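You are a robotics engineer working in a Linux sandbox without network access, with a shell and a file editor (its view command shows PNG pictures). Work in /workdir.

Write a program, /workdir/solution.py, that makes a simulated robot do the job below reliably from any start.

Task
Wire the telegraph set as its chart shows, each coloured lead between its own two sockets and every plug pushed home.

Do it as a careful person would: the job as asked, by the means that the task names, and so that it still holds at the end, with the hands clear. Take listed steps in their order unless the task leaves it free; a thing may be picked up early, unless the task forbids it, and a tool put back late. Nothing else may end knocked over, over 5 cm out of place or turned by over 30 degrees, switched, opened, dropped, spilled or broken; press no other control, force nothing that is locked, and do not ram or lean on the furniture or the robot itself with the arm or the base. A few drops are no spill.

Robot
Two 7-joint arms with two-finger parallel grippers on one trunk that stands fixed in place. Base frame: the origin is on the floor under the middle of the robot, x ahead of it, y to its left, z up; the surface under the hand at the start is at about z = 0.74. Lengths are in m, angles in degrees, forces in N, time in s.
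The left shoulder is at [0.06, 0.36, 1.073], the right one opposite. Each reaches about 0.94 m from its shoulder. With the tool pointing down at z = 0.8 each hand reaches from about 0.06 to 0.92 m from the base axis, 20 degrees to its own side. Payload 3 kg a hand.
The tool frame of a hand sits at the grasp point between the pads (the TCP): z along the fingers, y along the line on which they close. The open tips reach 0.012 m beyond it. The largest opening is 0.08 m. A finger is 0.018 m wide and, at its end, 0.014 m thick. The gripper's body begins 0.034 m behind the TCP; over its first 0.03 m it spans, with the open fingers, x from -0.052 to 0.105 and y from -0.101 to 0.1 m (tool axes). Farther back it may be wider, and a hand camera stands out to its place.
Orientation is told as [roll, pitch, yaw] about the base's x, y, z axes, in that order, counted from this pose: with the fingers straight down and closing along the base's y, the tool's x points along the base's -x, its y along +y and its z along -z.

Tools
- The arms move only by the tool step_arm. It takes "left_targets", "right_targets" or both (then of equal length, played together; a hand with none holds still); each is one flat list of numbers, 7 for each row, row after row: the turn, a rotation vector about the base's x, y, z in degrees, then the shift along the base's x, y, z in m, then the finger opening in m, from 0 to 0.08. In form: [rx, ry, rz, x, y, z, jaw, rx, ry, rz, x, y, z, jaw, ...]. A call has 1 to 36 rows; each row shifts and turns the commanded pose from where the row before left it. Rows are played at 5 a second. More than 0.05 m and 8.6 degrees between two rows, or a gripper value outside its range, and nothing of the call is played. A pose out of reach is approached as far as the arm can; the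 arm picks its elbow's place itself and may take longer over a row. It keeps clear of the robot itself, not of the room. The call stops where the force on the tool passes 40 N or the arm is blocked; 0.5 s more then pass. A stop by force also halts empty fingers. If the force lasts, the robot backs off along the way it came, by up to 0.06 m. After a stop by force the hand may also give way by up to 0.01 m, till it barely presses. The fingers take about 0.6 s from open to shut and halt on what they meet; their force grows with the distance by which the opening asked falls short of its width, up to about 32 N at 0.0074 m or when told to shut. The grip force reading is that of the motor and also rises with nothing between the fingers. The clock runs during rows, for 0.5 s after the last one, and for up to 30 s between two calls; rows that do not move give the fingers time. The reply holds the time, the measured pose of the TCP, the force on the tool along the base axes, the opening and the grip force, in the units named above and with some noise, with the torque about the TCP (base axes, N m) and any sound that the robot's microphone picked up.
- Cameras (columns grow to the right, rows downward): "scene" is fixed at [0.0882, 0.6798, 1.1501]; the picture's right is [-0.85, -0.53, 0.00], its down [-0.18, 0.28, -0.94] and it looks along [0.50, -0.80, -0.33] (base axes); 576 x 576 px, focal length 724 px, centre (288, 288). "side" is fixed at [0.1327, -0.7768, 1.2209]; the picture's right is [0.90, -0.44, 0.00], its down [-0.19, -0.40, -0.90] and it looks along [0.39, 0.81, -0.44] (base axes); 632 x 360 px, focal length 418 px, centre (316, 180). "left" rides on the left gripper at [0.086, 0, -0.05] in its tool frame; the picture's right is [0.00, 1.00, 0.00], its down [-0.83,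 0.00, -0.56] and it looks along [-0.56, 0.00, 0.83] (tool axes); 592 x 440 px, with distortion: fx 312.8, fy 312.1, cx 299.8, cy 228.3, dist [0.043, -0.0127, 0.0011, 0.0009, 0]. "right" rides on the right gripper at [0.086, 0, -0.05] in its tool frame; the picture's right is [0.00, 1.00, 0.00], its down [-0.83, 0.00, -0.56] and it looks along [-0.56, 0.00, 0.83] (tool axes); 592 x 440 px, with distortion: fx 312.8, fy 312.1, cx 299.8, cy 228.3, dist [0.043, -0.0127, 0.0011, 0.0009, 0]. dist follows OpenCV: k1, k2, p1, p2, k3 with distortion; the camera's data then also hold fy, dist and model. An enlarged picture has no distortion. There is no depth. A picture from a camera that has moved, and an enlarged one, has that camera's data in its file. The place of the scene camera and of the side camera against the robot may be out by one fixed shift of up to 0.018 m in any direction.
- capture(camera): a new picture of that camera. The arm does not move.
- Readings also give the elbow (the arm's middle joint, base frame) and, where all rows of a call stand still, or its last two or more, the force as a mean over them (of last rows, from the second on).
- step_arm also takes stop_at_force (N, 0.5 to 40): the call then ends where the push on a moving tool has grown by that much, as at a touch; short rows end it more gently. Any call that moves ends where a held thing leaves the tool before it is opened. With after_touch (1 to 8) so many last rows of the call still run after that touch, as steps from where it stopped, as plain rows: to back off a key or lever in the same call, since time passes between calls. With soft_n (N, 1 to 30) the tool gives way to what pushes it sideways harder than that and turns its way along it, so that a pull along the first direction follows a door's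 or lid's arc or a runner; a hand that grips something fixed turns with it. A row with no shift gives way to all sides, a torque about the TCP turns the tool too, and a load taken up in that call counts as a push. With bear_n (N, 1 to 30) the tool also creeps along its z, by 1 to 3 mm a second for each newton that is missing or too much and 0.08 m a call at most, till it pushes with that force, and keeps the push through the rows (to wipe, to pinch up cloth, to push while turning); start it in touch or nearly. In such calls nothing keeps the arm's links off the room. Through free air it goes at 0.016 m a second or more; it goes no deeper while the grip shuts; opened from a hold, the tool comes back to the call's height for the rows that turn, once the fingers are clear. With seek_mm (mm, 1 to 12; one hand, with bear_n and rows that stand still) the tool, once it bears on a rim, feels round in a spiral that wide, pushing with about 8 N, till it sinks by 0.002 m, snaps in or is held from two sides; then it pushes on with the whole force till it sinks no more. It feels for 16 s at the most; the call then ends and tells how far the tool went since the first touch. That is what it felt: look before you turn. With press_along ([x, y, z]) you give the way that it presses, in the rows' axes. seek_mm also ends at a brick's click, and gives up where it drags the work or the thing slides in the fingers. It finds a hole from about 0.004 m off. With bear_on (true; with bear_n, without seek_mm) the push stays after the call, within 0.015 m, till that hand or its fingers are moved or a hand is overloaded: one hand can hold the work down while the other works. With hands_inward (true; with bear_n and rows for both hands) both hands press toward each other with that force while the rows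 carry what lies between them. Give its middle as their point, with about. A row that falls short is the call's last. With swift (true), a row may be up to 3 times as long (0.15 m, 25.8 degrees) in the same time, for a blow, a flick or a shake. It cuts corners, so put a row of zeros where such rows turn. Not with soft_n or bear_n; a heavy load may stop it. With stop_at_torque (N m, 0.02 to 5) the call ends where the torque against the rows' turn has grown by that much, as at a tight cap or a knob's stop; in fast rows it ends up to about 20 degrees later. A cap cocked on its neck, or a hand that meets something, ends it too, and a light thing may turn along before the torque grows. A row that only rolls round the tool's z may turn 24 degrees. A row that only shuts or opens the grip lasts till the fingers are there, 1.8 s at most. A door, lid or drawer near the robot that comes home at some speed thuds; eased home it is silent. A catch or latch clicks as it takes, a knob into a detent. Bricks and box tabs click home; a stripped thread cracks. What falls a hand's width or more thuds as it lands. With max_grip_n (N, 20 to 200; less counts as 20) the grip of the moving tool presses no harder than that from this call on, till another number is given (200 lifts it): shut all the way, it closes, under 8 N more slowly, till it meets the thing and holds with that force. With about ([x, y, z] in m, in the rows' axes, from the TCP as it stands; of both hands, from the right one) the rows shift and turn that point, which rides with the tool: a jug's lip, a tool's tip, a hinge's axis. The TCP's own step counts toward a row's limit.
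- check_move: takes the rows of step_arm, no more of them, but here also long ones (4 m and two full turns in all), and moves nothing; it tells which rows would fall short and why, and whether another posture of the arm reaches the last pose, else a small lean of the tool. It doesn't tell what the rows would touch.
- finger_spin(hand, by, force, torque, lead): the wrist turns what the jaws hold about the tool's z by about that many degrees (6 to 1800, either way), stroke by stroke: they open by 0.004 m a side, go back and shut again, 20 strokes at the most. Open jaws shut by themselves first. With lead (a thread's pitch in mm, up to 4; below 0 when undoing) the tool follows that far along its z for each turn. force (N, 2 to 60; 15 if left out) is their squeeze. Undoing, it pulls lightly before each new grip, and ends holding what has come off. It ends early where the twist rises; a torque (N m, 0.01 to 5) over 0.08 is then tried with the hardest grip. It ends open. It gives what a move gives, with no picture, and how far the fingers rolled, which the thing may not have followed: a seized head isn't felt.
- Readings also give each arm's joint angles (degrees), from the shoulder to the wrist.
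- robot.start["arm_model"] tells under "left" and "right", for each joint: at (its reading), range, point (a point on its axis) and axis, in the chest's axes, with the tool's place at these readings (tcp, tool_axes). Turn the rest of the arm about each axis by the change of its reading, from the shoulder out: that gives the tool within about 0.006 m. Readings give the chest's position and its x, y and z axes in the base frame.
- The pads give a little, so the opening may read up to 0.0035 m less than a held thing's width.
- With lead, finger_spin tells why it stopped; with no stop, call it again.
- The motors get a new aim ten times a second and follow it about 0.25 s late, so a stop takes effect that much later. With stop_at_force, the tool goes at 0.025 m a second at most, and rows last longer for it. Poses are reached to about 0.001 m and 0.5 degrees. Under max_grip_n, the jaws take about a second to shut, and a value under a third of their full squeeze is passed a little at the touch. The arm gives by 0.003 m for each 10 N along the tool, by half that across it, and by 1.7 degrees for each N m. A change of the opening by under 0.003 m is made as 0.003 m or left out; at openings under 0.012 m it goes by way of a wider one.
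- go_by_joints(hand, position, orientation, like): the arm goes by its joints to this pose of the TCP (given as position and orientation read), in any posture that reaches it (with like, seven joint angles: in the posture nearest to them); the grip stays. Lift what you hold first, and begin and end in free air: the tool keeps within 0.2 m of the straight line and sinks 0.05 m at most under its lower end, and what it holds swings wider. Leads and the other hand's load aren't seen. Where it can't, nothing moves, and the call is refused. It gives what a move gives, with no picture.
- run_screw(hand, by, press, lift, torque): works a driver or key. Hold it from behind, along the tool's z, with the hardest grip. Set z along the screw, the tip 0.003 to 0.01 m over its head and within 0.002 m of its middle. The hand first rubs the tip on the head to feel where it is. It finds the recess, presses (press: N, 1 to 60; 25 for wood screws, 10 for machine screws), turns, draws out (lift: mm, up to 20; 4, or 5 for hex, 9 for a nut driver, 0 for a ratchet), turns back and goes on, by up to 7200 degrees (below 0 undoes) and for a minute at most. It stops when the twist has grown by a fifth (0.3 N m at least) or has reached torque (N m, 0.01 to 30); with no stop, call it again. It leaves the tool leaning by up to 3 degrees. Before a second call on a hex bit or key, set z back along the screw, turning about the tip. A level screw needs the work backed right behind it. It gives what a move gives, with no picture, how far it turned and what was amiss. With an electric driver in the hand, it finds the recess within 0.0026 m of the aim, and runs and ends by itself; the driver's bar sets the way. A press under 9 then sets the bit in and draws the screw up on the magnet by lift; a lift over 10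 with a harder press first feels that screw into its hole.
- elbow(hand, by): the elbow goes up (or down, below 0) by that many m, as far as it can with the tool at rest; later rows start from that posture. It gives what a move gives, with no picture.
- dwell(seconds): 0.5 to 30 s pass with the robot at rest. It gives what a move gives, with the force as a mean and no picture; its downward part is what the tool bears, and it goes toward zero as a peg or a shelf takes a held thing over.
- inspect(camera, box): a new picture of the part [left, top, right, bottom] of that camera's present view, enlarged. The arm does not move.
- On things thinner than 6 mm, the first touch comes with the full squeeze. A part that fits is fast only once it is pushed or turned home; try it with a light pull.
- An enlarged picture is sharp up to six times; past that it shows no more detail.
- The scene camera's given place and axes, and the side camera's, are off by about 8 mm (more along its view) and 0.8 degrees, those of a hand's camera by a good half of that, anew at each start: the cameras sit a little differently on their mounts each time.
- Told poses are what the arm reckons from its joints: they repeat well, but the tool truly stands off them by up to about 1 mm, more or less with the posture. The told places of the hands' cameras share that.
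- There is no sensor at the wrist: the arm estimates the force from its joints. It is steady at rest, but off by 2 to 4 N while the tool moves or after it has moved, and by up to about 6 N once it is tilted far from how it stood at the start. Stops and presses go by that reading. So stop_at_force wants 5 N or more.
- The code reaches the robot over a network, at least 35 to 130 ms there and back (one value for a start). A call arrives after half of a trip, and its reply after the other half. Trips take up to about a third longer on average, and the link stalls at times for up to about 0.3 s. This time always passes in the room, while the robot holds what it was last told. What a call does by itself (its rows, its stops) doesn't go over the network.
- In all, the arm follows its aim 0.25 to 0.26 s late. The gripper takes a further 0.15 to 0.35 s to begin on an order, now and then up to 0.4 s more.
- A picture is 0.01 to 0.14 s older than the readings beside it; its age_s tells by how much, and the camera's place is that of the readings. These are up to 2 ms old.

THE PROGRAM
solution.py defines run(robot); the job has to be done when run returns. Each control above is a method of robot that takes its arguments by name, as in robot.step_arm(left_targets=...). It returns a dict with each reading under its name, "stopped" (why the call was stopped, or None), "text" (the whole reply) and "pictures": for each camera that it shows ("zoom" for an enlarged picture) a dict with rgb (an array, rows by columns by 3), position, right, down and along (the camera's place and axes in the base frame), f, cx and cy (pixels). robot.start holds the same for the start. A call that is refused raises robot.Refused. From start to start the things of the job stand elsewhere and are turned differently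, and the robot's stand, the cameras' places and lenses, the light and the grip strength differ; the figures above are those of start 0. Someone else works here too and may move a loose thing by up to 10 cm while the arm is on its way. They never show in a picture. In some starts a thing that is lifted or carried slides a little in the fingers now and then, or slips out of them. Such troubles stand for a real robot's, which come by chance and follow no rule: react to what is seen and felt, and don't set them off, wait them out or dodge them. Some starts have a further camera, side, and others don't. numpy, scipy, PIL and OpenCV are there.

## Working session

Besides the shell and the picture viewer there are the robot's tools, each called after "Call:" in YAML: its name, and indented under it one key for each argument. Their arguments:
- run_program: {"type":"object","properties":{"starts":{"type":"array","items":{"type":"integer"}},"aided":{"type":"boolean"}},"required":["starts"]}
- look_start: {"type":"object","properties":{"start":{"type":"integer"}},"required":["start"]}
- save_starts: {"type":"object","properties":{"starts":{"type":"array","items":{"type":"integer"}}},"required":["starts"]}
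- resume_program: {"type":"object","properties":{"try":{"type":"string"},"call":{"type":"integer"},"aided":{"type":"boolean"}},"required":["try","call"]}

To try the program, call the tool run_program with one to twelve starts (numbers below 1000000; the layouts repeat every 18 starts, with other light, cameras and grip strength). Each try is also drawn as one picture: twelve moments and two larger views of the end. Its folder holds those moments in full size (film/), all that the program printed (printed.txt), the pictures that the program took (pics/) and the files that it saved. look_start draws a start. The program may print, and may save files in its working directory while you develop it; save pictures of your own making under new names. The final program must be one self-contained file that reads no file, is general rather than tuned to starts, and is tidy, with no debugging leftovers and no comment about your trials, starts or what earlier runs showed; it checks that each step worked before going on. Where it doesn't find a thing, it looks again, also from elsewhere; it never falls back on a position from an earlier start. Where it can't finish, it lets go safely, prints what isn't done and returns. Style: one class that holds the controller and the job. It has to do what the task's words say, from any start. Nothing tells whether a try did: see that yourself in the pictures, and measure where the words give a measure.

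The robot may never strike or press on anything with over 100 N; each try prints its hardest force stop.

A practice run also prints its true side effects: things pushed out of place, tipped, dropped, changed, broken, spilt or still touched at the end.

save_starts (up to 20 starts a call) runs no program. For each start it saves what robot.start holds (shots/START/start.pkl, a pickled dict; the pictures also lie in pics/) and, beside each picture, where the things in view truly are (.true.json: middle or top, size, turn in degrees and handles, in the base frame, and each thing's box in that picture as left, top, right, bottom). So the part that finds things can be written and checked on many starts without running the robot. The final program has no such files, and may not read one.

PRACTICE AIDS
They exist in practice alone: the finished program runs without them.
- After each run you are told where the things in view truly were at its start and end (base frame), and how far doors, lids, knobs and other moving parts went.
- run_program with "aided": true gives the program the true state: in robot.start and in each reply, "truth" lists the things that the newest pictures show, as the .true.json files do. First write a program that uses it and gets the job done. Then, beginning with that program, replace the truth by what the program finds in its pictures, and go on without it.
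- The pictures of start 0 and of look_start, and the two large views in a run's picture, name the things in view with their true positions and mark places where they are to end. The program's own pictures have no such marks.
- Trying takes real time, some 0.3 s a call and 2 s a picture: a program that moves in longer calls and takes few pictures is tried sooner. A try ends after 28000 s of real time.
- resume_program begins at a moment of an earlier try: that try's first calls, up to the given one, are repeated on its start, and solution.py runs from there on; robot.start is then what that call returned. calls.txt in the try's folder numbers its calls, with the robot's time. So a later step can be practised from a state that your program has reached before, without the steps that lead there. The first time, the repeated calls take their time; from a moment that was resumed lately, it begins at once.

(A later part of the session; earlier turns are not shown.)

```bash
cd /workdir && sed -n 480,971p src/c_class.py
```

```text
    def close_on(self, hand, colour, pose, widths, least=0.0):
        """Comes down at pose and grips, with the tips at least so high; the fingers have to stop within widths."""
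        if self.touch_down(hand, pose, 0.0005 if least else 0.001, least):
            self.set_fingers(hand, 0.0)
            if self.grips_within(hand, widths):
                self.holding[hand], self.picked_at[hand] = colour, pose
                return
        self.failed_grips.append(pose.place)
        self.release(hand)
        raise RuntimeError(f"the grip on the {COLOURS[colour]} lead failed")

    def pick_plug(self, colour, grip):
        """Looks at the plug once more from just above it, and takes it."""
        hand, planned = grip.hand, grip.pose
        self.move({hand: [self.at_height(planned, SAFE_HEIGHT)]})
        view = self.look_closely(hand, planned.place, 0.075)
        close = self.map_table([view], planned.place - [0.07, 0.07, 0], (0.14, 0.14))
        plug = fit_plug(close, colour, planned.place + GRIP_BEHIND * heading(planned.yaw))
        slant = wrap(planned.yaw - plug.yaw)
        pose = planned._replace(place=plug.place - GRIP_BEHIND * heading(plug.yaw),
                                yaw=planned.yaw - slant + np.clip(slant, -18, 18))
        clutter = self.clutter(close, colour, pose)
        if plug.match < 0.6 or abs(slant) > 30 or not np.isfinite(clutter):
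            self.failed_grips.append(planned.place)
            raise RuntimeError(f"the {COLOURS[colour]} plug does not lie as it seemed to")
        self.close_on(hand, colour, pose, PLUG_WIDTHS, CABLE_TOP if clutter else 0.0)

    def pick_cable(self, colour, grip):
        self.move({grip.hand: [self.at_height(grip.pose, SAFE_HEIGHT)]})
        self.close_on(grip.hand, colour, grip.pose, CABLE_WIDTHS)

    def carrying(self):
        """The hands that hold a lead off the table."""
        return [hand for hand in self.holding if self.height(hand) > 0.028]

    def release(self, hand):
        self.set_fingers(hand, OPENING)
        self.holding.pop(hand, None)
        self.rise([hand])

    def lay_down(self, hand, pose):
        self.touch_down(hand, pose)
        self.release(hand)

    def put_back(self):
        """Lays down what the hands hold where they took it."""
        lifted = self.carrying()
        if lifted:
            self.move({hand: [self.at_height(self.picked_at[hand], height)
                              for height in (np.clip(self.height(hand), 0.06, SAFE_HEIGHT), 0.06)] for hand in lifted},
                      step=0.025)
        for hand in lifted:
            self.touch_down(hand, self.picked_at[hand])
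        for hand in list(self.holding):
            self.release(hand)

    def draw(self, paths):
        """Moves a held lead, and puts it back if it catches.  One that has caught before is pulled a little harder."""
        colour = self.holding[next(iter(paths))]
        if not self.move(paths, guard=min(11 + 3 * self.catches[colour], 22)):
            self.catches[colour] += 1
            self.failed_grips += [self.picked_at[hand].place for hand in paths]
            self.put_back()
            raise RuntimeError(f"the {COLOURS[colour]} lead is caught")

    def laying_course(self, start, foot, way, length):
        """Poses that lift a lead till it hangs over foot, turn it about itself, and lay it out from there."""
        def over(distance, height, yaw):
            place = foot + max(distance, OVERHANG) * heading(yaw)
            return self.at_height(Pose(place, yaw, start.tilt), max(height, 0.04))

        return ([self.at_height(start, max(start.place[2] - self.table_z, 0.15))]
                + [over(0.0, LEAD + 0.04, yaw) for yaw in np.linspace(np.clip(start.yaw, -90, 90), way, 5)]
                + [over(distance, height, way) for distance, height in LAYING_ARC * length])

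    def lay_out(self, hand, length=LEAD):
        """Lifts a loose lead, so long behind the hand, clear of the others and lays it on top, its plugs free."""
        colour, side, start = self.holding[hand], SIDE[hand], self.pose(hand)
        clearance = self.clearance(colour)
        options = []
        for ahead, left, slant in product(np.arange(0.04, 0.22, 0.015), np.arange(0.1, 0.4, 0.015), range(-18, 19, 6)):
            foot, way = np.array([self.edge + ahead, side * left, self.table_z]), slant - 90.0 * side
            head = foot + LEAD * heading(way)
            cost = self.spot_cost(hand, foot, way + 180, clearance) + self.spot_cost(OTHER[hand], head, way, clearance)
            if np.isfinite(cost) and self.within_reach(hand, Pose(head, way, TILT)):
                dragged = self.table.loop_room[cells_of(self.table, foot + 0.05 * heading(way))][0]
                cost += np.exp(-dragged / 0.03) + abs(slant) / 200 + abs(foot[1] + head[1]) / 4
                options.append((cost, self.laying_course(start, foot, way, length)))
        self.move({OTHER[hand]: [self.out_of_the_way(OTHER[hand])]})
        course = self.best_course(hand, options)
        self.draw({hand: course[:2]})
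        self.move({hand: course[2:6]}, step=0.02)
        self.move({hand: course[6:7]}, guard=12)
        self.move({hand: course[7:]}, step=0.02)
        self.lay_down(hand, course[-1])
        self.uppermost, self.catches[colour], self.failed_grips = colour, 0, []

    def put_plug_down(self, hand):
        """Lays the free plug of a half-wired lead where it can be gripped again, its cable slack but not bunched."""
        colour, start = self.holding[hand], self.pose(hand)
        taker = self.hands_for(self.sockets_for(colour)[0])[0]
        anchor, = self.sockets_with(colour)
        centre = self.at_set(-0.08, SOCKET_Y[anchor], 0)
        self.picked_at[hand] = self.waiting_pose(anchor)
        clearance = self.clearance(colour)
        options = []
        for radius, way in product((0.22, 0.26, 0.3, 0.33), range(0, 360, 10)):
            pose = Pose(centre + radius * heading(way), wrist_yaw(hand, way), TILT)
            cost = sum(self.spot_cost(one, pose.place, way, clearance) for one in (hand, taker))
            cost += np.linalg.norm(pose.place - start.place) + abs(pose.yaw - start.yaw) / 400
            options.append((cost, [self.at_height(pose, height) for height in (SAFE_HEIGHT - 0.02, 0.06)]))
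        self.move({OTHER[hand]: [self.out_of_the_way(OTHER[hand])]})
        course = self.best_course(hand, options)
        self.draw({hand: course})
        self.lay_down(hand, course[-1])

    def brace(self, hand, aside):
        """Sets the shut fingers against the front of the set, so far to the left of its middle."""
        pose = self.at_height(Pose(self.at_set(-0.035, aside, 0), self.set_yaw, 30.0), 0.052)
        self.opening[hand] = 0.0
        self.move({hand: [self.at_height(shifted(pose, -0.03 * self.inward), SAFE_HEIGHT), pose]})
        if self.move({hand: [shifted(pose, 0.028 * self.inward)]}, step=0.002, guard=6):
            raise RuntimeError("the set's front is not where it seemed to be")

    def peel(self, hand, caught):
        """Draws a cable out from under the set, low over the table, while the other hand holds the set back."""
        other, side, start = OTHER[hand], SIDE[hand], self.at_height(self.pose(hand), 0.04)
        left = heading(self.set_yaw + 90)
        braced = 0.11 * np.sign((caught - self.set_pose[:3]) @ left)
        aside = braced + side * np.clip(side * ((start.place - self.set_pose[:3]) @ left - braced), 0.225, 0.25)
        near, far = (self.at_height(start._replace(place=self.at_set(ahead, aside, 0)), 0.04) for ahead in (-0.17, -0.33))
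        self.brace(other, braced)
        try:
            self.move({hand: [start, near]}, guard=25)
            self.picked_at[hand] = self.pose(hand)
            if self.can_move({hand: [far]}):
                self.move({hand: [far]}, guard=25)
            self.move({hand: [shifted(self.pose(hand), 0.02 * self.inward)]})
        finally:
            self.move({other: [shifted(self.pose(other), -0.02 * self.inward)]})
            self.rise([other])

    def rake(self, colour, end):
        """Draws a cable away from the set with the fingertips, next to a plug that the hand has no room at."""
        depth, aside = (self.set_pose[:3] - end.path) @ self.inward, end.path @ heading(self.set_yaw + 90)
        for index in range(8, min(len(end.path), 50)):
            stretch = slice(max(0, index - 10), index + 10)
            nearest = depth[stretch][np.abs(aside[stretch] - aside[index]) < 0.018].min()
            start = Pose(end.path[index] + self.inward * (depth[index] - nearest + 0.013), self.set_yaw, 15.0)
            if nearest < 0.043 or not np.isfinite(self.clutter(self.table, colour, start)):
                continue
            if self.table.plug_room[cells_of(self.table, spread(start.place, start.yaw, FINGERS))].min() < 0.005:
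                continue
            grip = self.best_grip(Grip(-side * start.place[1], hand, start) for hand, side in SIDE.items())
            if grip:
                hand, stroke = grip.hand, np.clip(0.13 - depth[index], 0.04, 0.1)
                self.opening[hand] = 0.0
                self.move({hand: [self.at_height(start, SAFE_HEIGHT)]})
                if self.touch_down(hand, start, 0.0005):
                    self.move({hand: [shifted(self.pose(hand), -stroke * self.inward)]}, guard=15)
                    self.move({hand: [shifted(self.pose(hand), 0.008 * self.inward + 0.03 * UP)]})
                self.rise([hand])
                return True
        return False

    def take_loose(self, lead):
        """Grips a loose lead by a plug, or else by its cable, and gives the grip; or rakes it and gives None."""
        colour = lead.colour
        takers = [[hand] if lead.trapped else list(SIDE) for hand in SIDE]
        grips = []
        for end, hands in zip(lead.ends, takers):
            if end.plug:
                cost = 1.5 * end.in_loop + (end.under_set[0] / 30 if lead.trapped else 0.0)
                grips += self.plug_grips(colour, end.plug, hands, (TILT, 0.0), cost)
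        grip = self.best_grip(grips)
        if grip:
            self.pick_plug(colour, grip)
            return grip
        gaps = distance_to(self.table.bulky & (self.table.labels != colour))
        ends = sorted(lead.ends, key=lambda end: -gaps[cells_of(self.table, end.path[0] - 0.06 * self.inward)][0])
        if not lead.trapped and any(self.rake(colour, end) for end in ends if end.cramped):
            return None
        grip = self.best_grip(grip for end, hands in zip(lead.ends, takers)
                              for grip in self.cable_grips(colour, end.path, hands))
        if grip:
            self.pick_cable(colour, grip)
        elif not any(self.rake(colour, end) for end in ends):
            raise RuntimeError(f"the {COLOURS[colour]} lead cannot be gripped anywhere")
        return grip

    def relay(self, lead):
        """Takes a loose lead out from among the others and lays it out anew."""
        grip = self.take_loose(lead)
        if grip:
            distances = [np.linalg.norm(end.path[0] - grip.pose.place) for end in lead.ends]
            end = lead.ends[np.argmin(distances)]
            if lead.trapped:
                self.peel(grip.hand, end.path[end.under_set[0]])
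            self.lay_out(grip.hand, max(LEAD - min(distances), LEAD / 2))

    # ------------------------------------------------------------------------------ plugging in

    def waiting_pose(self, socket, side=0):
        """A place above the table, in front of a socket or a hand's width to one side of it."""
        pose = Pose(self.at_set(-0.15, SOCKET_Y[socket] + 0.28 * side, 0), self.set_yaw, TILT)
        return self.at_height(pose, SAFE_HEIGHT)

    def lift_by_both_plugs(self):
        """Lifts the lead up and back, past the loops of wired leads, which slip off it and end up beneath it."""
        middle = np.clip(np.mean([self.pose(hand).place[1] for hand in SIDE]), -0.15, 0.15) - self.set_pose[1]
        lifted, turned = {}, {}
        for hand, side in SIDE.items():
            lifted[hand] = [shifted(self.pose(hand), 0.05 * UP - 0.03 * self.inward),
                            Pose(self.at_set(-0.25, middle + 0.215 * side, 0.22), self.set_yaw + 80.0 * side, TILT)]
            turned[hand] = [Pose(self.at_set(-0.2, middle + 0.15 * side, 0.22), self.set_yaw, TILT)]
        self.draw(lifted)
        self.move(turned, step=0.025)

    def lift_by_one_plug(self, hand, socket):
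        pose, goal = self.pose(hand), self.waiting_pose(socket)
        way = (goal.place - pose.place) * [1, 1, 0]
        clear = self.at_height(shifted(pose, way * 0.05 / max(np.linalg.norm(way), 0.05)), SAFE_HEIGHT)
        self.move({OTHER[hand]: [self.out_of_the_way(OTHER[hand])]})
        self.draw({hand: [shifted(pose, 0.02 * UP), clear, goal]})

    def held_plug(self, hand):
        """Front of the held plug's barrel and its pitch, in the hand's frame."""
        if not self.grips_within(hand, PLUG_WIDTHS):
            raise RuntimeError("the plug has slipped in the fingers")
        view = self.look_closely(hand, self.pose(hand).place - 0.008 * UP, 0.028)
        view.told_centre, view.told_axes = self.camera[hand]
        view.hand_turn = np.eye(3)
        view = remounted(view, self.mount[hand])
        front, pitch, match = fit_held_plug(view, self.table_chroma[hand], self.holding[hand])
        if match < 0.7 or not -30 < pitch < -3 or not 0.01 < front[0] < 0.028:
            raise RuntimeError("the plug sits badly in the fingers")
        return front, pitch

    def aim_at(self, hand, socket):
        """Brings the plug before its socket and gives the socket's place as this hand's camera sees it."""
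        other = OTHER[hand]
        aside = self.waiting_pose(socket, SIDE[other]) if other in self.holding else self.out_of_the_way(other)
        to_partner = SOCKET_Y[socket ^ 1] - SOCKET_Y[socket]
        first, second = (Pose(self.at_set(-0.07, SOCKET_Y[socket] + to_partner * share, 0.07), self.set_yaw, TILT)
                         for share in (0.5, -0.5))
        approach = {hand: [self.waiting_pose(socket), first], other: [aside, aside]}
        home = Pose(self.at_set(-0.01, SOCKET_Y[socket], 0.01), self.set_yaw, TILT)
        if not self.can_move({hand: [*approach[hand], home], other: [aside] * 3}):
            raise RuntimeError(f"the {hand} hand does not reach {SOCKET_NAMES[socket]}")
        for paths in (approach, {hand: [second]}):
            self.move(paths, step=0.025)
            set_pose, (rings,) = self.fit_set([self.look(hand)], 0.007, [0.002, 0.003, 0.002, 0.3, 0.1])
            if socket in rings:
                return socket_places(set_pose)[socket]
        raise RuntimeError(f"{SOCKET_NAMES[socket]} is not to be seen")

    def push_home(self, hand, place, front):
        """Pushes the held plug into the socket at place, feeling for the hole if need be; tells if it is home."""
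        idle = np.array(self.readings[hand + "_ft_force"])

        def gap():
            return (place - self.pose(hand).place - self.turn(hand).apply(front)) @ self.inward

        def push():
            return (idle - self.readings[hand + "_ft_force"]) @ self.inward

        if gap() > PIN - 0.003:
            self.move({hand: [shifted(self.pose(hand), (gap() - PIN + 0.006) * self.inward)]}, step=0.001, guard=9)
        if gap() > PIN - 0.0028:
            self.nudge(hand, bear_n=8, seek_mm=5, press_along=self.inward.tolist())
        for _ in range(16):
            if "snap" in self.readings["text"] or gap() < -0.003 or push() > (30 if gap() < 0.009 else 16):
                break
            self.nudge(hand, 0.0015 * self.inward)
        home = "snap" in self.readings["text"] or gap() < 0.0005
        if home:
            self.nudge(hand, 0.001 * self.inward)
        self.nudge(hand, -ARM_GIVE * max(push() - 3, 0.0) * self.inward)
        return home and self.grips_within(hand, PLUG_WIDTHS)

    def insert(self, hand, socket):
        for _ in range(3):
            place = self.aim_at(hand, socket)
            front, pitch = self.held_plug(hand)
            level = Pose(place, self.set_yaw, np.clip(-pitch, 10.0, 26.0))
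            tip = front + PIN * np.array([np.cos(np.radians(pitch)), 0, np.sin(np.radians(pitch))])
            ready = shifted(level, -turn_of(level).apply(tip) - 0.004 * self.inward)
            approach = [shifted(ready, 0.05 * UP - 0.021 * self.inward), shifted(ready, -0.014 * self.inward), ready]
            there = self.move({hand: approach}, guard=10) and self.move({hand: [ready]}, guard=10)
            home = there and self.push_home(hand, place, front)
            back = shifted(self.pose(hand), -0.03 * self.inward)
            stuck = not home and not self.move({hand: [back]}, step=0.002, guard=13) and there
            if home or stuck:
                self.plugged.add(socket)
                return self.release(hand)
            self.rise([hand])
        raise RuntimeError(f"the plug does not go into {SOCKET_NAMES[socket]}")

    def wire(self, lead):
        """Lifts a lead by its loose plugs and pushes them home, first the one that is the easier to reach."""
        sockets = self.sockets_for(lead.colour)
        for end in lead.ends:
            self.pick_plug(lead.colour, end.grip)
        jobs = [(end.grip.hand, socket) for end, socket in zip(lead.ends, sockets)]
        if lead.half_wired:
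            self.lift_by_one_plug(*jobs[0])
        else:
            self.lift_by_both_plugs()
        self.uppermost, self.failed_grips = lead.colour, []
        for hand, socket in sorted(jobs, key=lambda job: -SIDE[job[0]] * self.at_set(0, SOCKET_Y[job[1]], 0)[1]):
            self.insert(hand, socket)

    def take_plugged(self, socket, gap=0.0):
        """Grips a plug that stands in its socket, so far from home; gives the hand."""
        hand = self.hands_for(socket)[0]
        pose = Pose(self.at_set(-gap - BARREL / 2 - GRIP_BEHIND, SOCKET_Y[socket], 0.007), self.set_yaw, TILT)
        above = shifted(pose, 0.05 * turn_of(pose).apply(UP) - 0.01 * self.inward)
        self.opening[hand] = OPENING
        self.move({hand: [self.at_height(above, SAFE_HEIGHT)], OTHER[hand]: [self.out_of_the_way(OTHER[hand])]})
        if self.move({hand: [above, pose]}, guard=10) and self.move({hand: [pose]}, guard=10):
            self.set_fingers(hand, 0.0)
            if self.grips_within(hand, PLUG_WIDTHS):
                return hand
        self.release(hand)
        raise RuntimeError(f"the plug in {SOCKET_NAMES[socket]} cannot be gripped")

    def unplug(self, lead):
        """Starts a half-wired lead afresh: draws its plug out again and lays the lead out."""
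        socket, = self.sockets_with(lead.colour)
        hand = self.take_plugged(socket)
        if not self.move({hand: [shifted(self.pose(hand), -0.03 * self.inward)]}, step=0.003, guard=28):
            self.release(hand)
            raise RuntimeError(f"the plug does not come out of {SOCKET_NAMES[socket]}")
        self.plugged.remove(socket)
        self.holding[hand], self.picked_at[hand] = lead.colour, self.waiting_pose(socket)
        self.move({hand: [shifted(self.pose(hand), 0.05 * UP - 0.02 * self.inward)]}, guard=15)
        self.lay_out(hand)

    def push_again(self, socket, gap):
        self.pushed_again[socket] += 1
        hand = self.take_plugged(socket, gap)
        place = self.at_set(0, SOCKET_Y[socket], 0)
        self.push_home(hand, place, self.turn(hand).inv().apply(place - gap * self.inward - self.pose(hand).place))
        self.release(hand)

    def plug_gaps(self):
        """Looks down on the sockets; gives for each plug that shows how far it stands from its place."""
        targets = {hand: self.at_set(-0.015, 0.14 * side, 0) for hand, side in SIDE.items()}
        self.move({hand: [self.aimed(hand, target, 0.27, self.set_yaw, 80.0)] for hand, target in targets.items()})
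        gaps = {}
        for (hand, target), sockets in zip(targets.items(), (range(4), range(4, 8))):
            close = self.map_table([self.look_closely(hand, target, 0.15)], target - [0.12, 0.16, 0], (0.24, 0.32))
            for socket in sockets:
                home = self.at_set(-BARREL / 2, SOCKET_Y[socket], 0)
                plug = fit_plug(close, self.wanted[socket], home - 0.003 * self.inward)
                if plug.match > 0.6 and abs(wrap(plug.yaw - self.set_yaw)) < 15:
                    gaps[socket] = (home - plug.place) @ self.inward
        return gaps

    def check_plugs(self):
        """Gives the plugs that stand out of the row, each with its gap, and notes the sockets that are empty."""
        gaps = self.plug_gaps()
        if len(gaps) < 5:
            self.set_pose = self.search_for_set()
            gaps = self.plug_gaps()
        if len(gaps) < 5:
            raise RuntimeError("too few plugs show to check them")
        slope, offset, *_ = theilslopes(list(gaps.values()), SOCKET_Y[list(gaps)], method="joint")
        self.set_pose = self.set_pose + [*(-offset * self.inward), np.degrees(slope), 0.0]
        if len(gaps) < 8:
            for view in self.view_set():
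                self.plugged -= set(find_rings(view, self.set_pose, set(range(8)) - set(gaps), 0.007))
        gaps = {socket: gap - offset - slope * SOCKET_Y[socket] for socket, gap in gaps.items()}
        return {socket: gap for socket, gap in gaps.items() if gap > 0.0016}

    # ------------------------------------------------------------------------------ the job

    def exposure(self, lead, other):
        """How many of a lead's loose plugs the other lead would be likely to cover once it is wired."""
        ys = SOCKET_Y[np.equal(self.wanted, other.colour)]
        depth, half_width = (CABLE - np.ptp(ys)) / 2 + 0.06, np.ptp(ys) / 2 + 0.015
        arc = np.linspace(0, np.pi, 30)
        loop = np.column_stack([-depth * np.sin(arc) ** 0.5, ys.mean() + half_width * np.cos(arc), 0 * arc])
        gaps = [np.linalg.norm((set_points(self.set_pose, loop) - end.path[0])[:, :2], axis=1) for end in lead.ends]
        return np.exp(-(np.min(gaps, axis=1) / 0.05) ** 2).sum()

    def is_ready(self, lead):
        """Whether a lead can be lifted by its plugs as it lies, without getting entangled."""
        grips = [end.grip for end in lead.ends]
        if not all(grips) or lead.trapped or self.catches[lead.colour]:
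            return False
        if lead.half_wired:
            return True
        free = lead.colour == self.uppermost or not (lead.covered or any(end.in_loop for end in lead.ends))
        return free and np.linalg.norm(grips[0].pose.place - grips[1].pose.place) > 0.36

    def urgency(self, lead, leads):
        """Sort key of the leads: those that must come early go first, then those with the least in their way."""
        ready, uppermost, moves = self.is_ready(lead), lead.colour == self.uppermost, self.rearranged[lead.colour]
        early = 15 * lead.half_wired + 9 * (uppermost and ready)
        if not self.plugged and moves < 3:
            early += 40 * lead.trapped + 7 * any(end.cramped for end in lead.ends)
        covered = 0 if uppermost else len(lead.covered)
        trouble = sum(end.grip.cost if end.grip else 1.5 for end in lead.ends) + 2 * (not ready)
        harm = sum(self.exposure(other, lead) - self.exposure(lead, other) for other in leads if other is not lead)
        return 10 * covered + trouble + harm + 3 * max(0, moves - 3) - early

    def find_leads(self):
        """Surveys the table, from other places too if a plug does not show; gives the leads in their order."""
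        surveys = []
        for shift in ((0, 0, 0), (0.08, 0, 0.04), (-0.06, 0, 0.08)):
            leads = self.survey(shift)
            missing = len(self.free_sockets()) - sum(end.plug is not None for lead in leads for end in lead.ends)
            surveys.append((missing, self.table, leads))
            if not missing:
                break
        _, self.table, leads = min(surveys, key=lambda survey: survey[0])
        if not leads:
            raise RuntimeError("the remaining leads are not to be seen")
        return sorted(leads, key=lambda lead: self.urgency(lead, leads))

    def next_lead(self):
        """Takes one step on one lead."""
        lead = self.find_leads()[0]
        if self.is_ready(lead):
            self.wire(lead)
        else:
            self.rearranged[lead.colour] += 1
            (self.unplug if lead.half_wired else self.relay)(lead)

    def step(self):
        """Does the next thing that needs doing; tells whether the job is done."""
        if self.edge is None:
            self.calibrate()
        if not self.wanted:
            self.find_chart()
        if self.free_sockets():
            self.check_set()
            self.next_lead()
            return False
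        proud = self.check_plugs()
        for socket, gap in proud.items():
            self.push_again(socket, gap)
        return not proud and not self.free_sockets()

    def stow(self):
        """After a setback, lays down what the hands hold so that it can be taken again."""
        for hand in list(self.holding):
            if self.readings[hand + "_opening"] < CABLE_WIDTHS[0]:
                self.release(hand)
        if self.carrying():
            self.rise(self.carrying())
            if len(self.holding) == 1:
                (hand, colour), = self.holding.items()
                (self.put_plug_down if self.sockets_with(colour) else self.lay_out)(hand)

    def let_go(self):
        """Lowers whatever the hands still hold right where they are, opens them and lifts them clear."""
        for hand in self.carrying():
            self.move({hand: [self.at_height(self.pose(hand), 0.02)]}, guard=8)
        self.holding = {}
        for hand in SIDE:
            if abs(self.readings[hand + "_opening"] - OPENING) > 0.004:
                self.set_fingers(hand, OPENING)
        self.opening = dict.fromkeys(SIDE, OPENING)
        self.rise(SIDE)

    def attempt(self, action):
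        try:
            return action()
        except (RuntimeError, self.robot.Refused) as trouble:
            print(f"setback: {trouble}")
            return None

    def run(self):
        for _ in range(MOST_STEPS):
            done = self.attempt(self.step)
            for tidying in (self.stow, self.put_back, self.let_go):
                self.attempt(tidying)
            if done:
                break
        self.attempt(self.park)
        if done:
            print("all four leads are wired as the chart shows, and every plug is home")
        elif self.free_sockets():
            print("not done; sockets without a plug:", [SOCKET_NAMES[socket] for socket in self.free_sockets()])
        else:
            print("not done; not every plug was seen to be home")


def run(robot):
    Wiring(robot).run()
```

```bash
cd /workdir && cat src/z_dev.py tools/build.py tools/tr.sh tools/ed.py tools/r2.py; cat tmp/x3.py; ls
```

```text
# ================================================================================== development hooks
import pickle, time, traceback, functools, sys
np.set_printoptions(precision=4, suppress=True, linewidth=200)
MODE = "@MODE@"
TRACE = []
def note(*a):
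    TRACE.append(" ".join(str(x) for x in a))
class Recorder:
    def __init__(self, robot):
        self._r = robot; self.Refused = robot.Refused; self.start = robot.start; self.log = [("start", {}, self.pack(robot.start))]; self.t = 0
    @staticmethod
    def pack(reply):
        out = dict(reply)
        if reply.get("pictures"):
            out["pictures"] = {k: {**p, "rgb": cv2.imencode(".png", np.ascontiguousarray(p["rgb"]))[1]} for k, p in reply["pictures"].items()}
        return out
    def __getattr__(self, name):
        def call(**k):
            reply = getattr(self._r, name)(**k)
            self.log.append((name, k, self.pack(reply))); self.t = reply.get("time", self.t)
            if name == "step_arm":
                hs = [h for h in SIDE if h + "_targets" in k]; opt = {a: b for a, b in k.items() if not a.endswith("targets") and a != "press_along"}
                extra = [l for l in reply["text"].split("\n") if not l.startswith(("time", "left_", "right_", "chest", "left joints", "right joints", "truth", "stopped"))]
                note(f"      #{len(self.log)-1} t{self.t}", opt or "", *[f"{h[0]} {reply[h+'_position']} {reply[h+'_orientation']} F{reply[h+'_ft_force']} o{reply[h+'_opening']}" for h in hs], reply["stopped"] or "", *extra)
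            elif name == "check_move":
                if "short" in reply["text"]: note("      check:", reply["text"][:130])
            else: note(f"      #{len(self.log)-1} {name} {k}")
            return reply
        return call
def brief(x):
    if isinstance(x, SimpleNamespace):
        if hasattr(x, "ends"): return f"<{COLOURS[x.colour]} cov{x.covered or ''} {'TRAPPED' if x.trapped else ''} " + " ".join(brief(e) for e in x.ends) + ">"
        if hasattr(x, "plug"): return f"[{x.path[0,:2].round(3)} " + (f"{x.plug.yaw:.0f} m{x.plug.match:.2f}" if x.plug else "noplug") + f" L{len(x.path)*5} " + (f"{x.grip.hand[0]} {x.grip.cost:.2f}" if x.grip else "NOGRIP") + (" loop" if x.in_loop else "") + "]"
        return "."
    if isinstance(x, (list, tuple)): return "(" + ", ".join(brief(e) for e in x) + ")"
    if isinstance(x, dict): return "{" + " ".join(f"{k}:{brief(v)}" for k, v in x.items()) + "}"
    if isinstance(x, float): return f"{x:.4g}"
    return str(x)
def traced(f, name):
    @functools.wraps(f)
    def g(*a, **k):
        if name not in QUIET: note(">", name, brief(a[1:] if isinstance(a[0], Wiring) else a))
        t = time.process_time()
        try: r = f(*a, **k)
        except Exception as e:
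            note("!", name, repr(e)); raise
        if name == "best_course": note("< course", brief(r[1]), brief(r[-1]), "cost", sorted(round(float(o[0]), 2) for o in a[2])[:3], len(a[2]))
        elif r is not None: note("<", name, brief(r), f"{time.process_time()-t:.1f}s")
        if name == "calibrate": note("mount", {h: (m * np.repeat([1e3, 57.3], 3)).round(2) for h, m in a[0].mount.items()}, a[0].table_z, a[0].table_chroma, 'edge', a[0].edge)
        return r
    return g
QUIET = {"fit_set", "search_set", "fit_held_plug", "read_chart", "touch_down", "survey", "held_plug", "aim_at", "push_home", "best_course", "put_back", "plug_gaps"}
for n in "calibrate check_set fit_set survey wire relay lay_out peel brace unplug rake put_back put_plug_down pick_plug pick_cable insert aim_at push_home touch_down check_plugs plug_gaps push_again lift_by_both_plugs lift_by_one_plug best_course".split():
    setattr(Wiring, n, traced(getattr(Wiring, n), n))
for n in "search_set read_chart fit_held_plug".split(): globals()[n] = traced(globals()[n], n)
_print = print
SETBACKS = [0]
def print(*a):
    note("PRINT", *a); _print(*a)
    SETBACKS[0] += 1
    if MODE.startswith("max") and SETBACKS[0] >= int(MODE[3:]) and "wired" not in a[0]: raise KeyboardInterrupt("dev stop")
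STATE = "@STATE@"
SNAPS = {}
def state_of(job):
    s = {k: v for k, v in vars(job).items() if k not in ("robot", "table", "step", "look", "move", "views", "readings")}
    s["picked_at"] = {}
    s["pictures"] = {h: {**p, "rgb": np.zeros(p["rgb"].shape, np.uint8)} for h, p in job.pictures.items() if h in SIDE}
    return s
def run(robot):
    rec = Recorder(robot)
    if STATE:
        import base64, zlib
        job = Wiring.__new__(Wiring); vars(job).update(pickle.loads(zlib.decompress(base64.b64decode(STATE)))); job.robot = rec
        job.readings = robot.start if "left_position" in robot.start else rec.dwell(seconds=0.5)
    else: job = Wiring(rec)
    step = job.step
    def snap_step():
        SNAPS[len(rec.log) - 1] = pickle.dumps(state_of(job)); note("== step at", len(rec.log) - 1)
        if len(SNAPS) > 20: raise KeyboardInterrupt("dev stop")
        return step()
    job.step = snap_step
    try:
        if "experiment" in globals(): experiment(job, rec)
        elif MODE == "look":
            job.calibrate(); job.find_chart(); job.check_set(); job.survey()
        else: job.run()
    except KeyboardInterrupt: pass
    except BaseException:
        note(traceback.format_exc()); _print(traceback.format_exc()[-700:])
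    finally:
        open("trace.txt", "w").write("\n".join(TRACE) + "\n"); pickle.dump(rec.log, open("log.pkl", "wb")); pickle.dump(SNAPS, open("snaps.pkl", "wb"))
        _print("steps:", " ".join(l.split()[1] for l in TRACE if l.startswith("> ") and l.split()[1] in ("wire", "rake", "relay", "peel", "unplug", "put_plug_down", "push_again", "pick_cable")))
# build.py MODE [run:call [experiment.py]]
import sys, os, pickle, base64, zlib, py_compile
sys.path.insert(0,'/workdir/tools')
mode=sys.argv[1]
src="".join(open(f"/workdir/src/{n}.py").read() for n in ("a_head","b_table","c_class"))
if mode!="final":
    state=""
    if len(sys.argv)>2 and sys.argv[2]!='-':
        run,n=sys.argv[2].split(':'); n=int(n)
        if os.path.exists(f'/workdir/runs/{run}/snaps.pkl'):
            sn=pickle.load(open(f'/workdir/runs/{run}/snaps.pkl','rb')); s=pickle.loads(sn[max([k for k in sn if 0<k<=n] or [min(k for k in sn if k>0)])])
            if not [k for k in sn if 0<k<=n]:
                s['uppermost']=None; s['failed_grips']=[]; s['plugged']=set(); s['catches'].clear(); s['rearranged'].clear()
            import r2, types
            j=types.SimpleNamespace(plugged=set(),set_pose=s['set_pose']); r2.state_at(j,run,n); s['set_pose']=j.set_pose; s['plugged']|=j.plugged
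        else:
            import r2, numpy as np
            job=r2.prep(run); r2.state_at(job,run,n)
            s={k:v for k,v in vars(job).items() if k not in ("robot","table","look","move","views","readings")}
            s["pictures"]={h:{**p,"rgb":np.zeros(p["rgb"].shape,np.uint8)} for h,p in job.pictures.items() if h in ("left","right")}
        print('state',s['set_pose'],s['plugged'])
        state=base64.b64encode(zlib.compress(pickle.dumps(s))).decode()
    src+=open("/workdir/src/z_dev.py").read().replace("@MODE@",mode).replace("@STATE@",state)
    if len(sys.argv)>3: src+="\n"+open(sys.argv[3]).read()
open("/workdir/solution.py","w").write(src)
py_compile.compile("/workdir/solution.py",doraise=True)
#!/bin/bash
# compact trace: tr.sh RUN [from [to]]
cd /workdir; python3 - "$@" <<'PY'
import sys,re
run=sys.argv[1]; last=0; out=[]; lo=int(sys.argv[2]) if len(sys.argv)>2 else 0; hi=int(sys.argv[3]) if len(sys.argv)>3 else 1e9
for l in open(f'runs/{run}/trace.txt'):
    l=l.rstrip()
    m=re.match(r'      #(\d+)',l)
    if m: last=int(m.group(1))
    if not lo<=last<=hi: continue
    if m:
        if 'seek_mm' in l: out.append(f'   #{last} SEEK '+re.sub(r'.*went since','went',l)[:80])
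        elif 'stopped' in l and "force': 6" not in l: out.append(f'   #{last} STOP '+re.sub(r' +',' ',re.sub(r'stopped in.*: the|; the commanded.*|stop_at_force|force on the tool changed.*','',l[12:]))[:200])
        continue
    if l.startswith(('      check','edge','> check_set','< touch_down','> calibrate','< rake','mount','< search','< read','! ','< fit_set','== step','< aim_at','< push_home True','> lift_by','> pick_plug','> lay_out')): continue
    l=re.sub(r'np.int64','',l); l=re.sub(r' +',' ',l); l=l.replace('[ ','[').replace(' ]',']').replace('cov ','')
    if l.startswith('< survey'): l=re.sub(r' m0\.9\d| L4[789]\d| \d\.\ds$','',l)
    if l.startswith('> ') and '<' in l: l=l[:l.index('[')]
    if l.startswith('> rake'): l=l[:30]
    if l.startswith('< fit_held'):
        if float(l.split(',')[-1].split(')')[0])>1.0: continue
    out.append(f'#{last} '+l[:400])
print('\n'.join(out))
PY
import re
class F:
    def __init__(s,n): s.p=f'/workdir/src/{n}.py'; s.s=open(s.p).read()
    def rep(s,a,b):
        assert s.s.count(a)==1,(s.s.count(a),a); s.s=s.s.replace(a,b); return s
    def fun(s,name,new):
        m=re.search(r'^( *)(@staticmethod\n *)?def '+name+r'\(.*?(?=^\n*(?:\1| {0,4})(?:def |class |@|# ----)|\Z)',s.s,re.S|re.M) 
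        ind=m.group(1)
        m=re.search(r'^'+ind+r'(@staticmethod\n *)?def '+name+r'\(.*?\n(?=\n+ {0,'+str(len(ind))+r'}\S|\Z)',s.s,re.S|re.M)
        s.s=s.s[:m.start()]+new.lstrip('\n')+s.s[m.end():]; return s
    def save(s): open(s.p,'w').write(s.s)
# rectified views of the surveys of a run, by the call number of the survey's end: r2.py run:n:n
import sys,re; sys.path.insert(0,'/workdir/tools')
from replay import *
def prep(run):
    job=C.Wiring(Replay(run)); keep_views(job)
    job.calibrate(); job.find_chart()
    job.move=lambda *a,**k: True; job.park=lambda: None
    return job
def state_at(job,run,n):
    last=0; job.plugged=set(); inset=False
    for l in open(f'/workdir/runs/{run}/trace.txt'):
        m=re.match(r'      #(\d+)',l)
        if m: last=int(m.group(1))
        if last>n: break
        if l.startswith('> insert'): s=int(l.split(',')[1].strip(' )\n')); inset=False
        if l.startswith('< push_home True'): job.plugged.add(s)
        if l.startswith('> check_set'): inset=True
        if l.startswith('< fit_set') and inset: job.set_pose=np.array(l[l.index('[')+1:l.index(']')].split(),float)
def redo(job,run,n):
    state_at(job,run,n)
    log=job.robot.log; i=n
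    while not (log[i][0]=='capture' and log[i][1]['camera']=='left'): i-=1
    job.robot.i=i-1
    leads=job.survey()
    a,b=[top_rgb(job,v) for v in job.views[-2:]]
    m=int(620-job.set_pose[1]/2*1000)
    rgb=a.copy(); rgb[:,m:]=b[:,m:]
    return leads,rgb,draw_table(job,leads)
if __name__=='__main__':
    rows=[]; both='-l' in sys.argv
    for a in sys.argv[1:]:
        if a=='-l': continue
        run,*ks=a.split(':')
        job=prep(run)
        for k in map(int,ks):
            leads,rgb,lab=redo(job,run,k)
            rgb=rgb[110:530,90:-90].copy(); cv2.putText(rgb,f'{run} #{k}',(5,410),0,0.7,(255,255,255),2)
            rows+= [rgb,lab[110:530,90:-90]] if both else [rgb]
    if len(rows)%2: rows.append(0*rows[0])
    cv2.imwrite('/workdir/tmp/o.png',cv2.resize(np.vstack([np.hstack(rows[i:i+2]) for i in range(0,len(rows),2)]),None,fx=0.72,fy=0.72,interpolation=cv2.INTER_AREA))
def experiment(job, rec):
    job.opening["left"] = 0.0; job.holding["left"] = 0
    job.brace("right", 0.025)
    start = job.at_height(job.pose("left"), 0.035)
    P = lambda a, l: job.at_height(start._replace(place=job.at_set(a, l, 0)), 0.035)
    job.move({"left": [start, P(-0.04, 0.355)]}, guard=20)
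    pts = np.array([[-0.04, 0.355], [-0.095, 0.26], [-0.17, 0.25], [-0.33, 0.25]])
    s = np.append(0, np.cumsum(np.linalg.norm(np.diff(pts, axis=0), axis=1)))
    st = np.arange(0, s[-1], 0.01); Q = np.column_stack([np.interp(st, s, c) for c in pts.T])
    for a, b in zip(Q, Q[1:]):
        d = job.at_set(*b, 0) - job.at_set(*a, 0); d[2] = 0
        r = job.readings = rec.step_arm(left_targets=[0, 0, 0, *(d / 2), 0] * 2)
        _print(b.round(3), np.round(r["left_position"], 3), r["left_ft_force"], r["right_position"][0], r["right_ft_force"][0], r["stopped"] or "")
        if np.linalg.norm(r["left_ft_force"]) > 27 or r["stopped"]: break
    r = rec.capture(camera="scene")
    _print([(t["name"][:8], t.get("centre"), t.get("yaw")) for t in r.get("truth", []) if t["name"].startswith(("red plug", "tele"))])
__pycache__
pics
runs
shots
solution.py
src
start0
tmp
tools
```

```bash
cd /workdir && ls runs | tail -30; ls runs/021_start46 | head; python3 tools/r2.py 021_start46:30 021_start25:30 -l; ls shots | head -50
```

```text
011_start1
011_start10
012_start0
012_start10
013_start1
013_start3
013_start5
013_start6
014_start1
014_start3
014_start5
014_start6
015_start6
016_start3
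017_start3
018_start3
019_start10
019_start3
019_start5
019_start6
020_start10
020_start3
020_start5
020_start6
021_start19
021_start20
021_start25
021_start46
022_start46
023_start46
calls.txt
film
film.png
log.pkl
pics
printed.txt
snaps.pkl
solution.py
trace.txt
0
1
10
11
12
13
14
15
16
17
2
3
4
5
6
7
8
9
```

View /workdir/tmp/o.png

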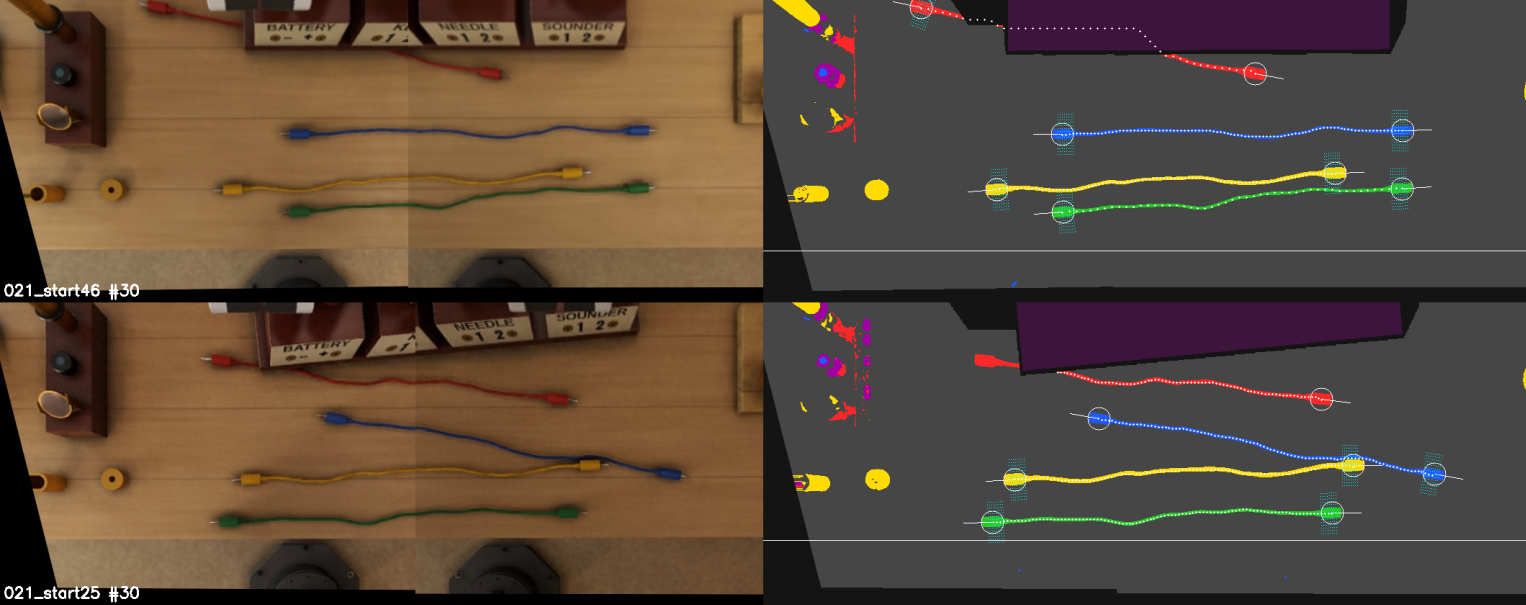

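```bash
cd /workdir && cat runs/022_start46/printed.txt | cut -c1-260; cat runs/022_start46/trace.txt | cut -c1-250 | head -60; tail -22 runs/022_start46/solution.py | cut -c1-200
```

```text
0 [0.6847 0.1237 0.792 ] [0. 0. 0.] [('red plug', [0.759, 0.31, 0.747], -11.0), ('red plug', [0.666, -0.157, 0.747], 170.0), ('telegrap', [0.761, -0.076, 0.815], -90.0)]
1 [0.6883 0.1225 0.7916] [-12.3  -1.3   0.7] [('red plug', [0.76, 0.31, 0.747], -11.0), ('red plug', [0.666, -0.157, 0.747], 169.0), ('telegrap', [0.764, -0.075, 0.815], -90.0)]
2 [0.696  0.123  0.7918] [-12.2  -0.8   1.4] [('red plug', [0.762, 0.313, 0.747], -7.0), ('red plug', [0.668, -0.155, 0.747], 169.0), ('telegrap', [0.769, -0.075, 0.815], -91.0)]
3 [0.7036 0.1237 0.7913] [-13.9  -0.1   0.6] [('red plug', [0.763, 0.315, 0.747], -4.0), ('red plug', [0.669, -0.152, 0.747], 170.0), ('telegrap', [0.773, -0.074, 0.815], -92.0)]
4 [0.7121 0.123  0.7917] [-14.1  -0.3   1.9] [('red plug', [0.765, 0.316, 0.747], 1.0), ('red plug', [0.67, -0.149, 0.747], 169.0), ('telegrap', [0.778, -0.073, 0.815], -93.0)]
5 [0.7155 0.1225 0.7915] [ 3.5 -0.3  0.5] [('red plug', [0.767, 0.316, 0.747], 6.0), ('red plug', [0.671, -0.146, 0.747], 169.0), ('telegrap', [0.779, -0.073, 0.815], -94.0)]
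6 [0.717  0.1223 0.7915] [-14.7   1.3   3.9] [('red plug', [0.767, 0.316, 0.747], 6.0), ('red plug', [0.671, -0.146, 0.747], 169.0), ('telegrap', [0.779, -0.073, 0.815], -94.0)]
7 [0.7253 0.1234 0.7927] [-15.6   3.8   6.5] [('red plug', [0.769, 0.317, 0.747], 9.0), ('red plug', [0.672, -0.143, 0.747], 168.0), ('telegrap', [0.786, -0.072, 0.815], -95.0)]
[ 0.7178 -0.0672  0.7802 -5.3001  0.1036]
t_pose); _print(brief(job.survey((0.08, 0, 0.04))))
                                                        ~~~~~~~~~~^^^^^^^^^^^^^^^^^
  File "solution.py", line 1430, in g
    try: r = f(*a, **k)
             ~^^^^^^^^^
  File "solution.py", line 758, in survey
    self.table = self.map_table([self.look(hand) for hand in SIDE], corner, (0.56, 1.24), whole=True)
                 ~~~~~~~~~~~~~~^^^^^^^^^^^^^^^^^^^^^^^^^^^^^^^^^^^^^^^^^^^^^^^^^^^^^^^^^^^^^^^^^^^^^^
  File "solution.py", line 734, in map_table
    images = (*np.moveaxis(colour_scores(view.rgb, self.table_chroma[view.hand]), -1, 0),
                                                   ~~~~~~~~~~~~~~~~~^^^^^^^^^^^
KeyError: 'left'

steps: 
      #1 t34.4  l [0.4198, 0.3989, 0.9994] [0.0, -0.2, -0.1] F[0.7, -1.2, 0.6] o0.026 r [0.6291, -0.0377, 0.9762] [0.1, -8.0, 61.9] F[2.5, -1.1, -1.0] o0.0262 
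> brace (left, 0.2)
      #2 t37.6  l [0.6634, 0.124, 0.7925] [0.0, -29.9, 0.1] F[-2.1, -1.5, -0.1] o0.0 
      #3 t41.1 {'stop_at_force': 6} l [0.6847, 0.1237, 0.792] [0.1, -29.8, 0.1] F[-2.1, -0.9, 0.0] o0.0 stopped in row 14 (left hand): the force on the tool changed by as much as was asked; the commanded pose now lies on the row's line, as far along 
      #4 capture {'camera': 'right'}
      #5 t42.5  l [0.6883, 0.1225, 0.7916] [-0.1, -29.8, 0.2] F[-14.4, -2.2, 0.7] o0.0 
      #6 capture {'camera': 'right'}
      #7 t44.0  l [0.696, 0.123, 0.7918] [-0.1, -29.8, 0.2] F[-14.3, -1.7, 1.4] o0.0 
      #8 capture {'camera': 'right'}
      #9 t45.4  l [0.7036, 0.1237, 0.7913] [0.0, -29.8, 0.1] F[-16.0, -1.0, 0.6] o0.0 
      #10 capture {'camera': 'right'}
      #11 t46.9  l [0.7121, 0.123, 0.7917] [-0.1, -29.8, 0.0] F[-16.2, -1.2, 1.9] o0.0 
      #12 capture {'camera': 'right'}
      #13 t48.3  l [0.7155, 0.1225, 0.7915] [0.0, -29.7, -0.1] F[1.4, -1.2, 0.5] o0.009 stopped in row 4 (left hand): the force on the tool passed its limit at 40 N (the readings are from after the stop); the commanded pose is now the measured one st
      #14 capture {'camera': 'right'}
      #15 t49.7  l [0.717, 0.1223, 0.7915] [0.1, -29.4, -0.5] F[-16.8, 0.4, 3.9] o0.0  stops so far: 1, the hardest at 40 N
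      #16 capture {'camera': 'right'}
      #17 t51.4  l [0.7253, 0.1234, 0.7927] [0.0, -29.5, -0.5] F[-17.7, 2.9, 6.5] o0.0  stops so far: 1, the hardest at 40 N
      #18 capture {'camera': 'right'}
      #19 t52.4  l [0.7009, 0.1222, 0.7918] [-0.1, -29.8, -0.1] F[-0.6, -1.3, 1.0] o0.0  stops so far: 1, the hardest at 40 N
      #20 t53.7  l [0.6759, 0.1222, 0.9124] [0.0, -29.6, -0.1] F[1.7, -1.5, 0.6] o0.0  stops so far: 1, the hardest at 40 N
      #21 t56.5  l [0.4193, 0.4002, 1.0008] [-0.2, -0.2, -0.3] F[-0.7, -1.4, 0.4] o0.0 r [0.4185, -0.4007, 1.0] [-0.1, -0.1, -0.1] F[1.5, 0.0, -1.5] o0.0262  stops so far: 1, the hardest at 40 N
> check_set ()
      #22 t59.6  l [0.5674, 0.0838, 0.968] [0.3, -10.7, 0.5] F[0.1, -0.6, 0.9] o0.0 r [0.5679, -0.2345, 0.9678] [0.2, -10.5, 0.3] F[0.8, -0.5, -0.1] o0.0262  stops so far: 1, the hardest at 40 N
      #23 capture {'camera': 'left'}
      #24 capture {'camera': 'right'}
< fit_set ([ 0.6992 -0.0754  0.7752  0.2267  0.1472], ((), ())) 0.0s
      #25 t62.5  l [0.4103, 0.0003, 1.0664] [-0.2, -13.5, -0.1] F[-0.8, -1.9, -0.4] o0.0 r [0.4215, -0.3988, 0.9996] [-0.1, -0.3, -0.1] F[-1.2, -0.6, -0.8] o0.0262  stops so far: 1, the hardest at 40 N
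      #26 capture {'camera': 'left'}
< search_set (0.78545105, [ 0.7229 -0.0676  0.774  -6.      0.    ]) 2.9s
      #27 t68.2  l [0.6076, 0.1038, 0.9683] [0.1, -10.9, -5.6] F[-1.1, -2.0, -1.1] o0.0 r [0.5723, -0.2136, 0.9675] [0.1, -10.3, -5.7] F[1.8, -1.1, -1.7] o0.0262  stops so far: 1, the hardest at 40 N
      #28 capture {'camera': 'left'}
      #29 capture {'camera': 'right'}
< fit_set ([ 0.7178 -0.0672  0.7802 -5.3001  0.1036], ((0, 1, 2, 3, 4), (2, 3, 4, 5, 6, 7))) 0.1s
      #30 t70.0  l [0.6668, 0.1768, 1.0786] [-0.2, 18.1, -0.5] F[2.0, 1.4, 0.9] o0.0021 r [0.6671, -0.2434, 1.08] [-0.1, 18.0, 0.1] F[-0.7, 0.3, -2.2] o0.0023  stops so far: 1, the hardest at 40 N
      #31 capture {'camera': 'left'}
      #32 capture {'camera': 'right'}
! survey KeyError('left')
Traceback (most recent call last):
  File "solution.py", line 1469, in run
    if "experiment" in globals(): experiment(job, rec)
                                  ~~~~~~~~~~^^^^^^^^^^
  File "solution.py", line 1489, in experiment
    job.check_set(); _print(job.set_pose); _print(brief(job.survey((0.08, 0, 0.04))))
                                                        ~~~~~~~~~~^^^^^^^^^^^^^^^^^
  File "solution.py", line 1430, in g
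    try: r = f(*a, **k)
             ~^^^^^^^^^
  File "solution.py", line 758, in survey
    self.table = self.map_table([self.look(hand) for hand in SIDE], corner, (0.56, 1.24), whole=True)
                 ~~~~~~~~~~~~~~^^^^^^^^^^^^^^^^^^^^^^^^^^^^^^^^^^^^^^^^^^^^^^^^^^^^^^^^^^^^^^^^^^^^^^
  File "solution.py", line 734, in map_table
    images = (*np.moveaxis(colour_scores(view.rgb, self.table_chroma[view.hand]), -1, 0),
                                                   ~~~~~~~~~~~~~~~~~^^^^^^^^^^^
KeyError: 'left'

    try:
        if "experiment" in globals(): experiment(job, rec)
        elif MODE == "look":
            job.calibrate(); job.find_chart(); job.check_set(); job.survey()
        else: job.run()
    except KeyboardInterrupt: pass
    except BaseException:
        note(traceback.format_exc()); _print(traceback.format_exc()[-700:])
    finally:
        open("trace.txt", "w").write("\n".join(TRACE) + "\n"); pickle.dump(rec.log, open("log.pkl", "wb")); pickle.dump(SNAPS, open("snaps.pkl", "wb"))
        _print("steps:", " ".join(l.split()[1] for l in TRACE if l.startswith("> ") and l.split()[1] in ("wire", "rake", "relay", "peel", "unplug", "put_plug_down", "push_again", "pick_cable")))

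def experiment(job, rec):
    job.move({"right": [job.aimed("right", job.at_set(0, 0.17, -0.03), 0.36, 62.0, 48.0)], "left": [job.rest("left")]})
    job.brace("left", 0.2)
    f0 = np.array(job.readings["left_ft_force"])
    for k in range(8):
        r = rec.capture(camera="right")
        _print(k, np.round(job.readings["left_position"], 4), np.round(job.readings["left_ft_force"] - f0, 1), [(t["name"][:8], t.get("centre"), t.get("yaw")) for t in r.get("truth", []) if t["name"].
        if k < 7: job.readings = rec.step_arm(left_targets=[0, 0, 0, *(0.002 * job.inward), 0] * 4)
    job.move({"left": [shifted(job.pose("left"), -0.03 * job.inward)]}); job.rise(["left"]); job.park()
    job.check_set(); _print(job.set_pose); _print(brief(job.survey((0.08, 0, 0.04))))
```

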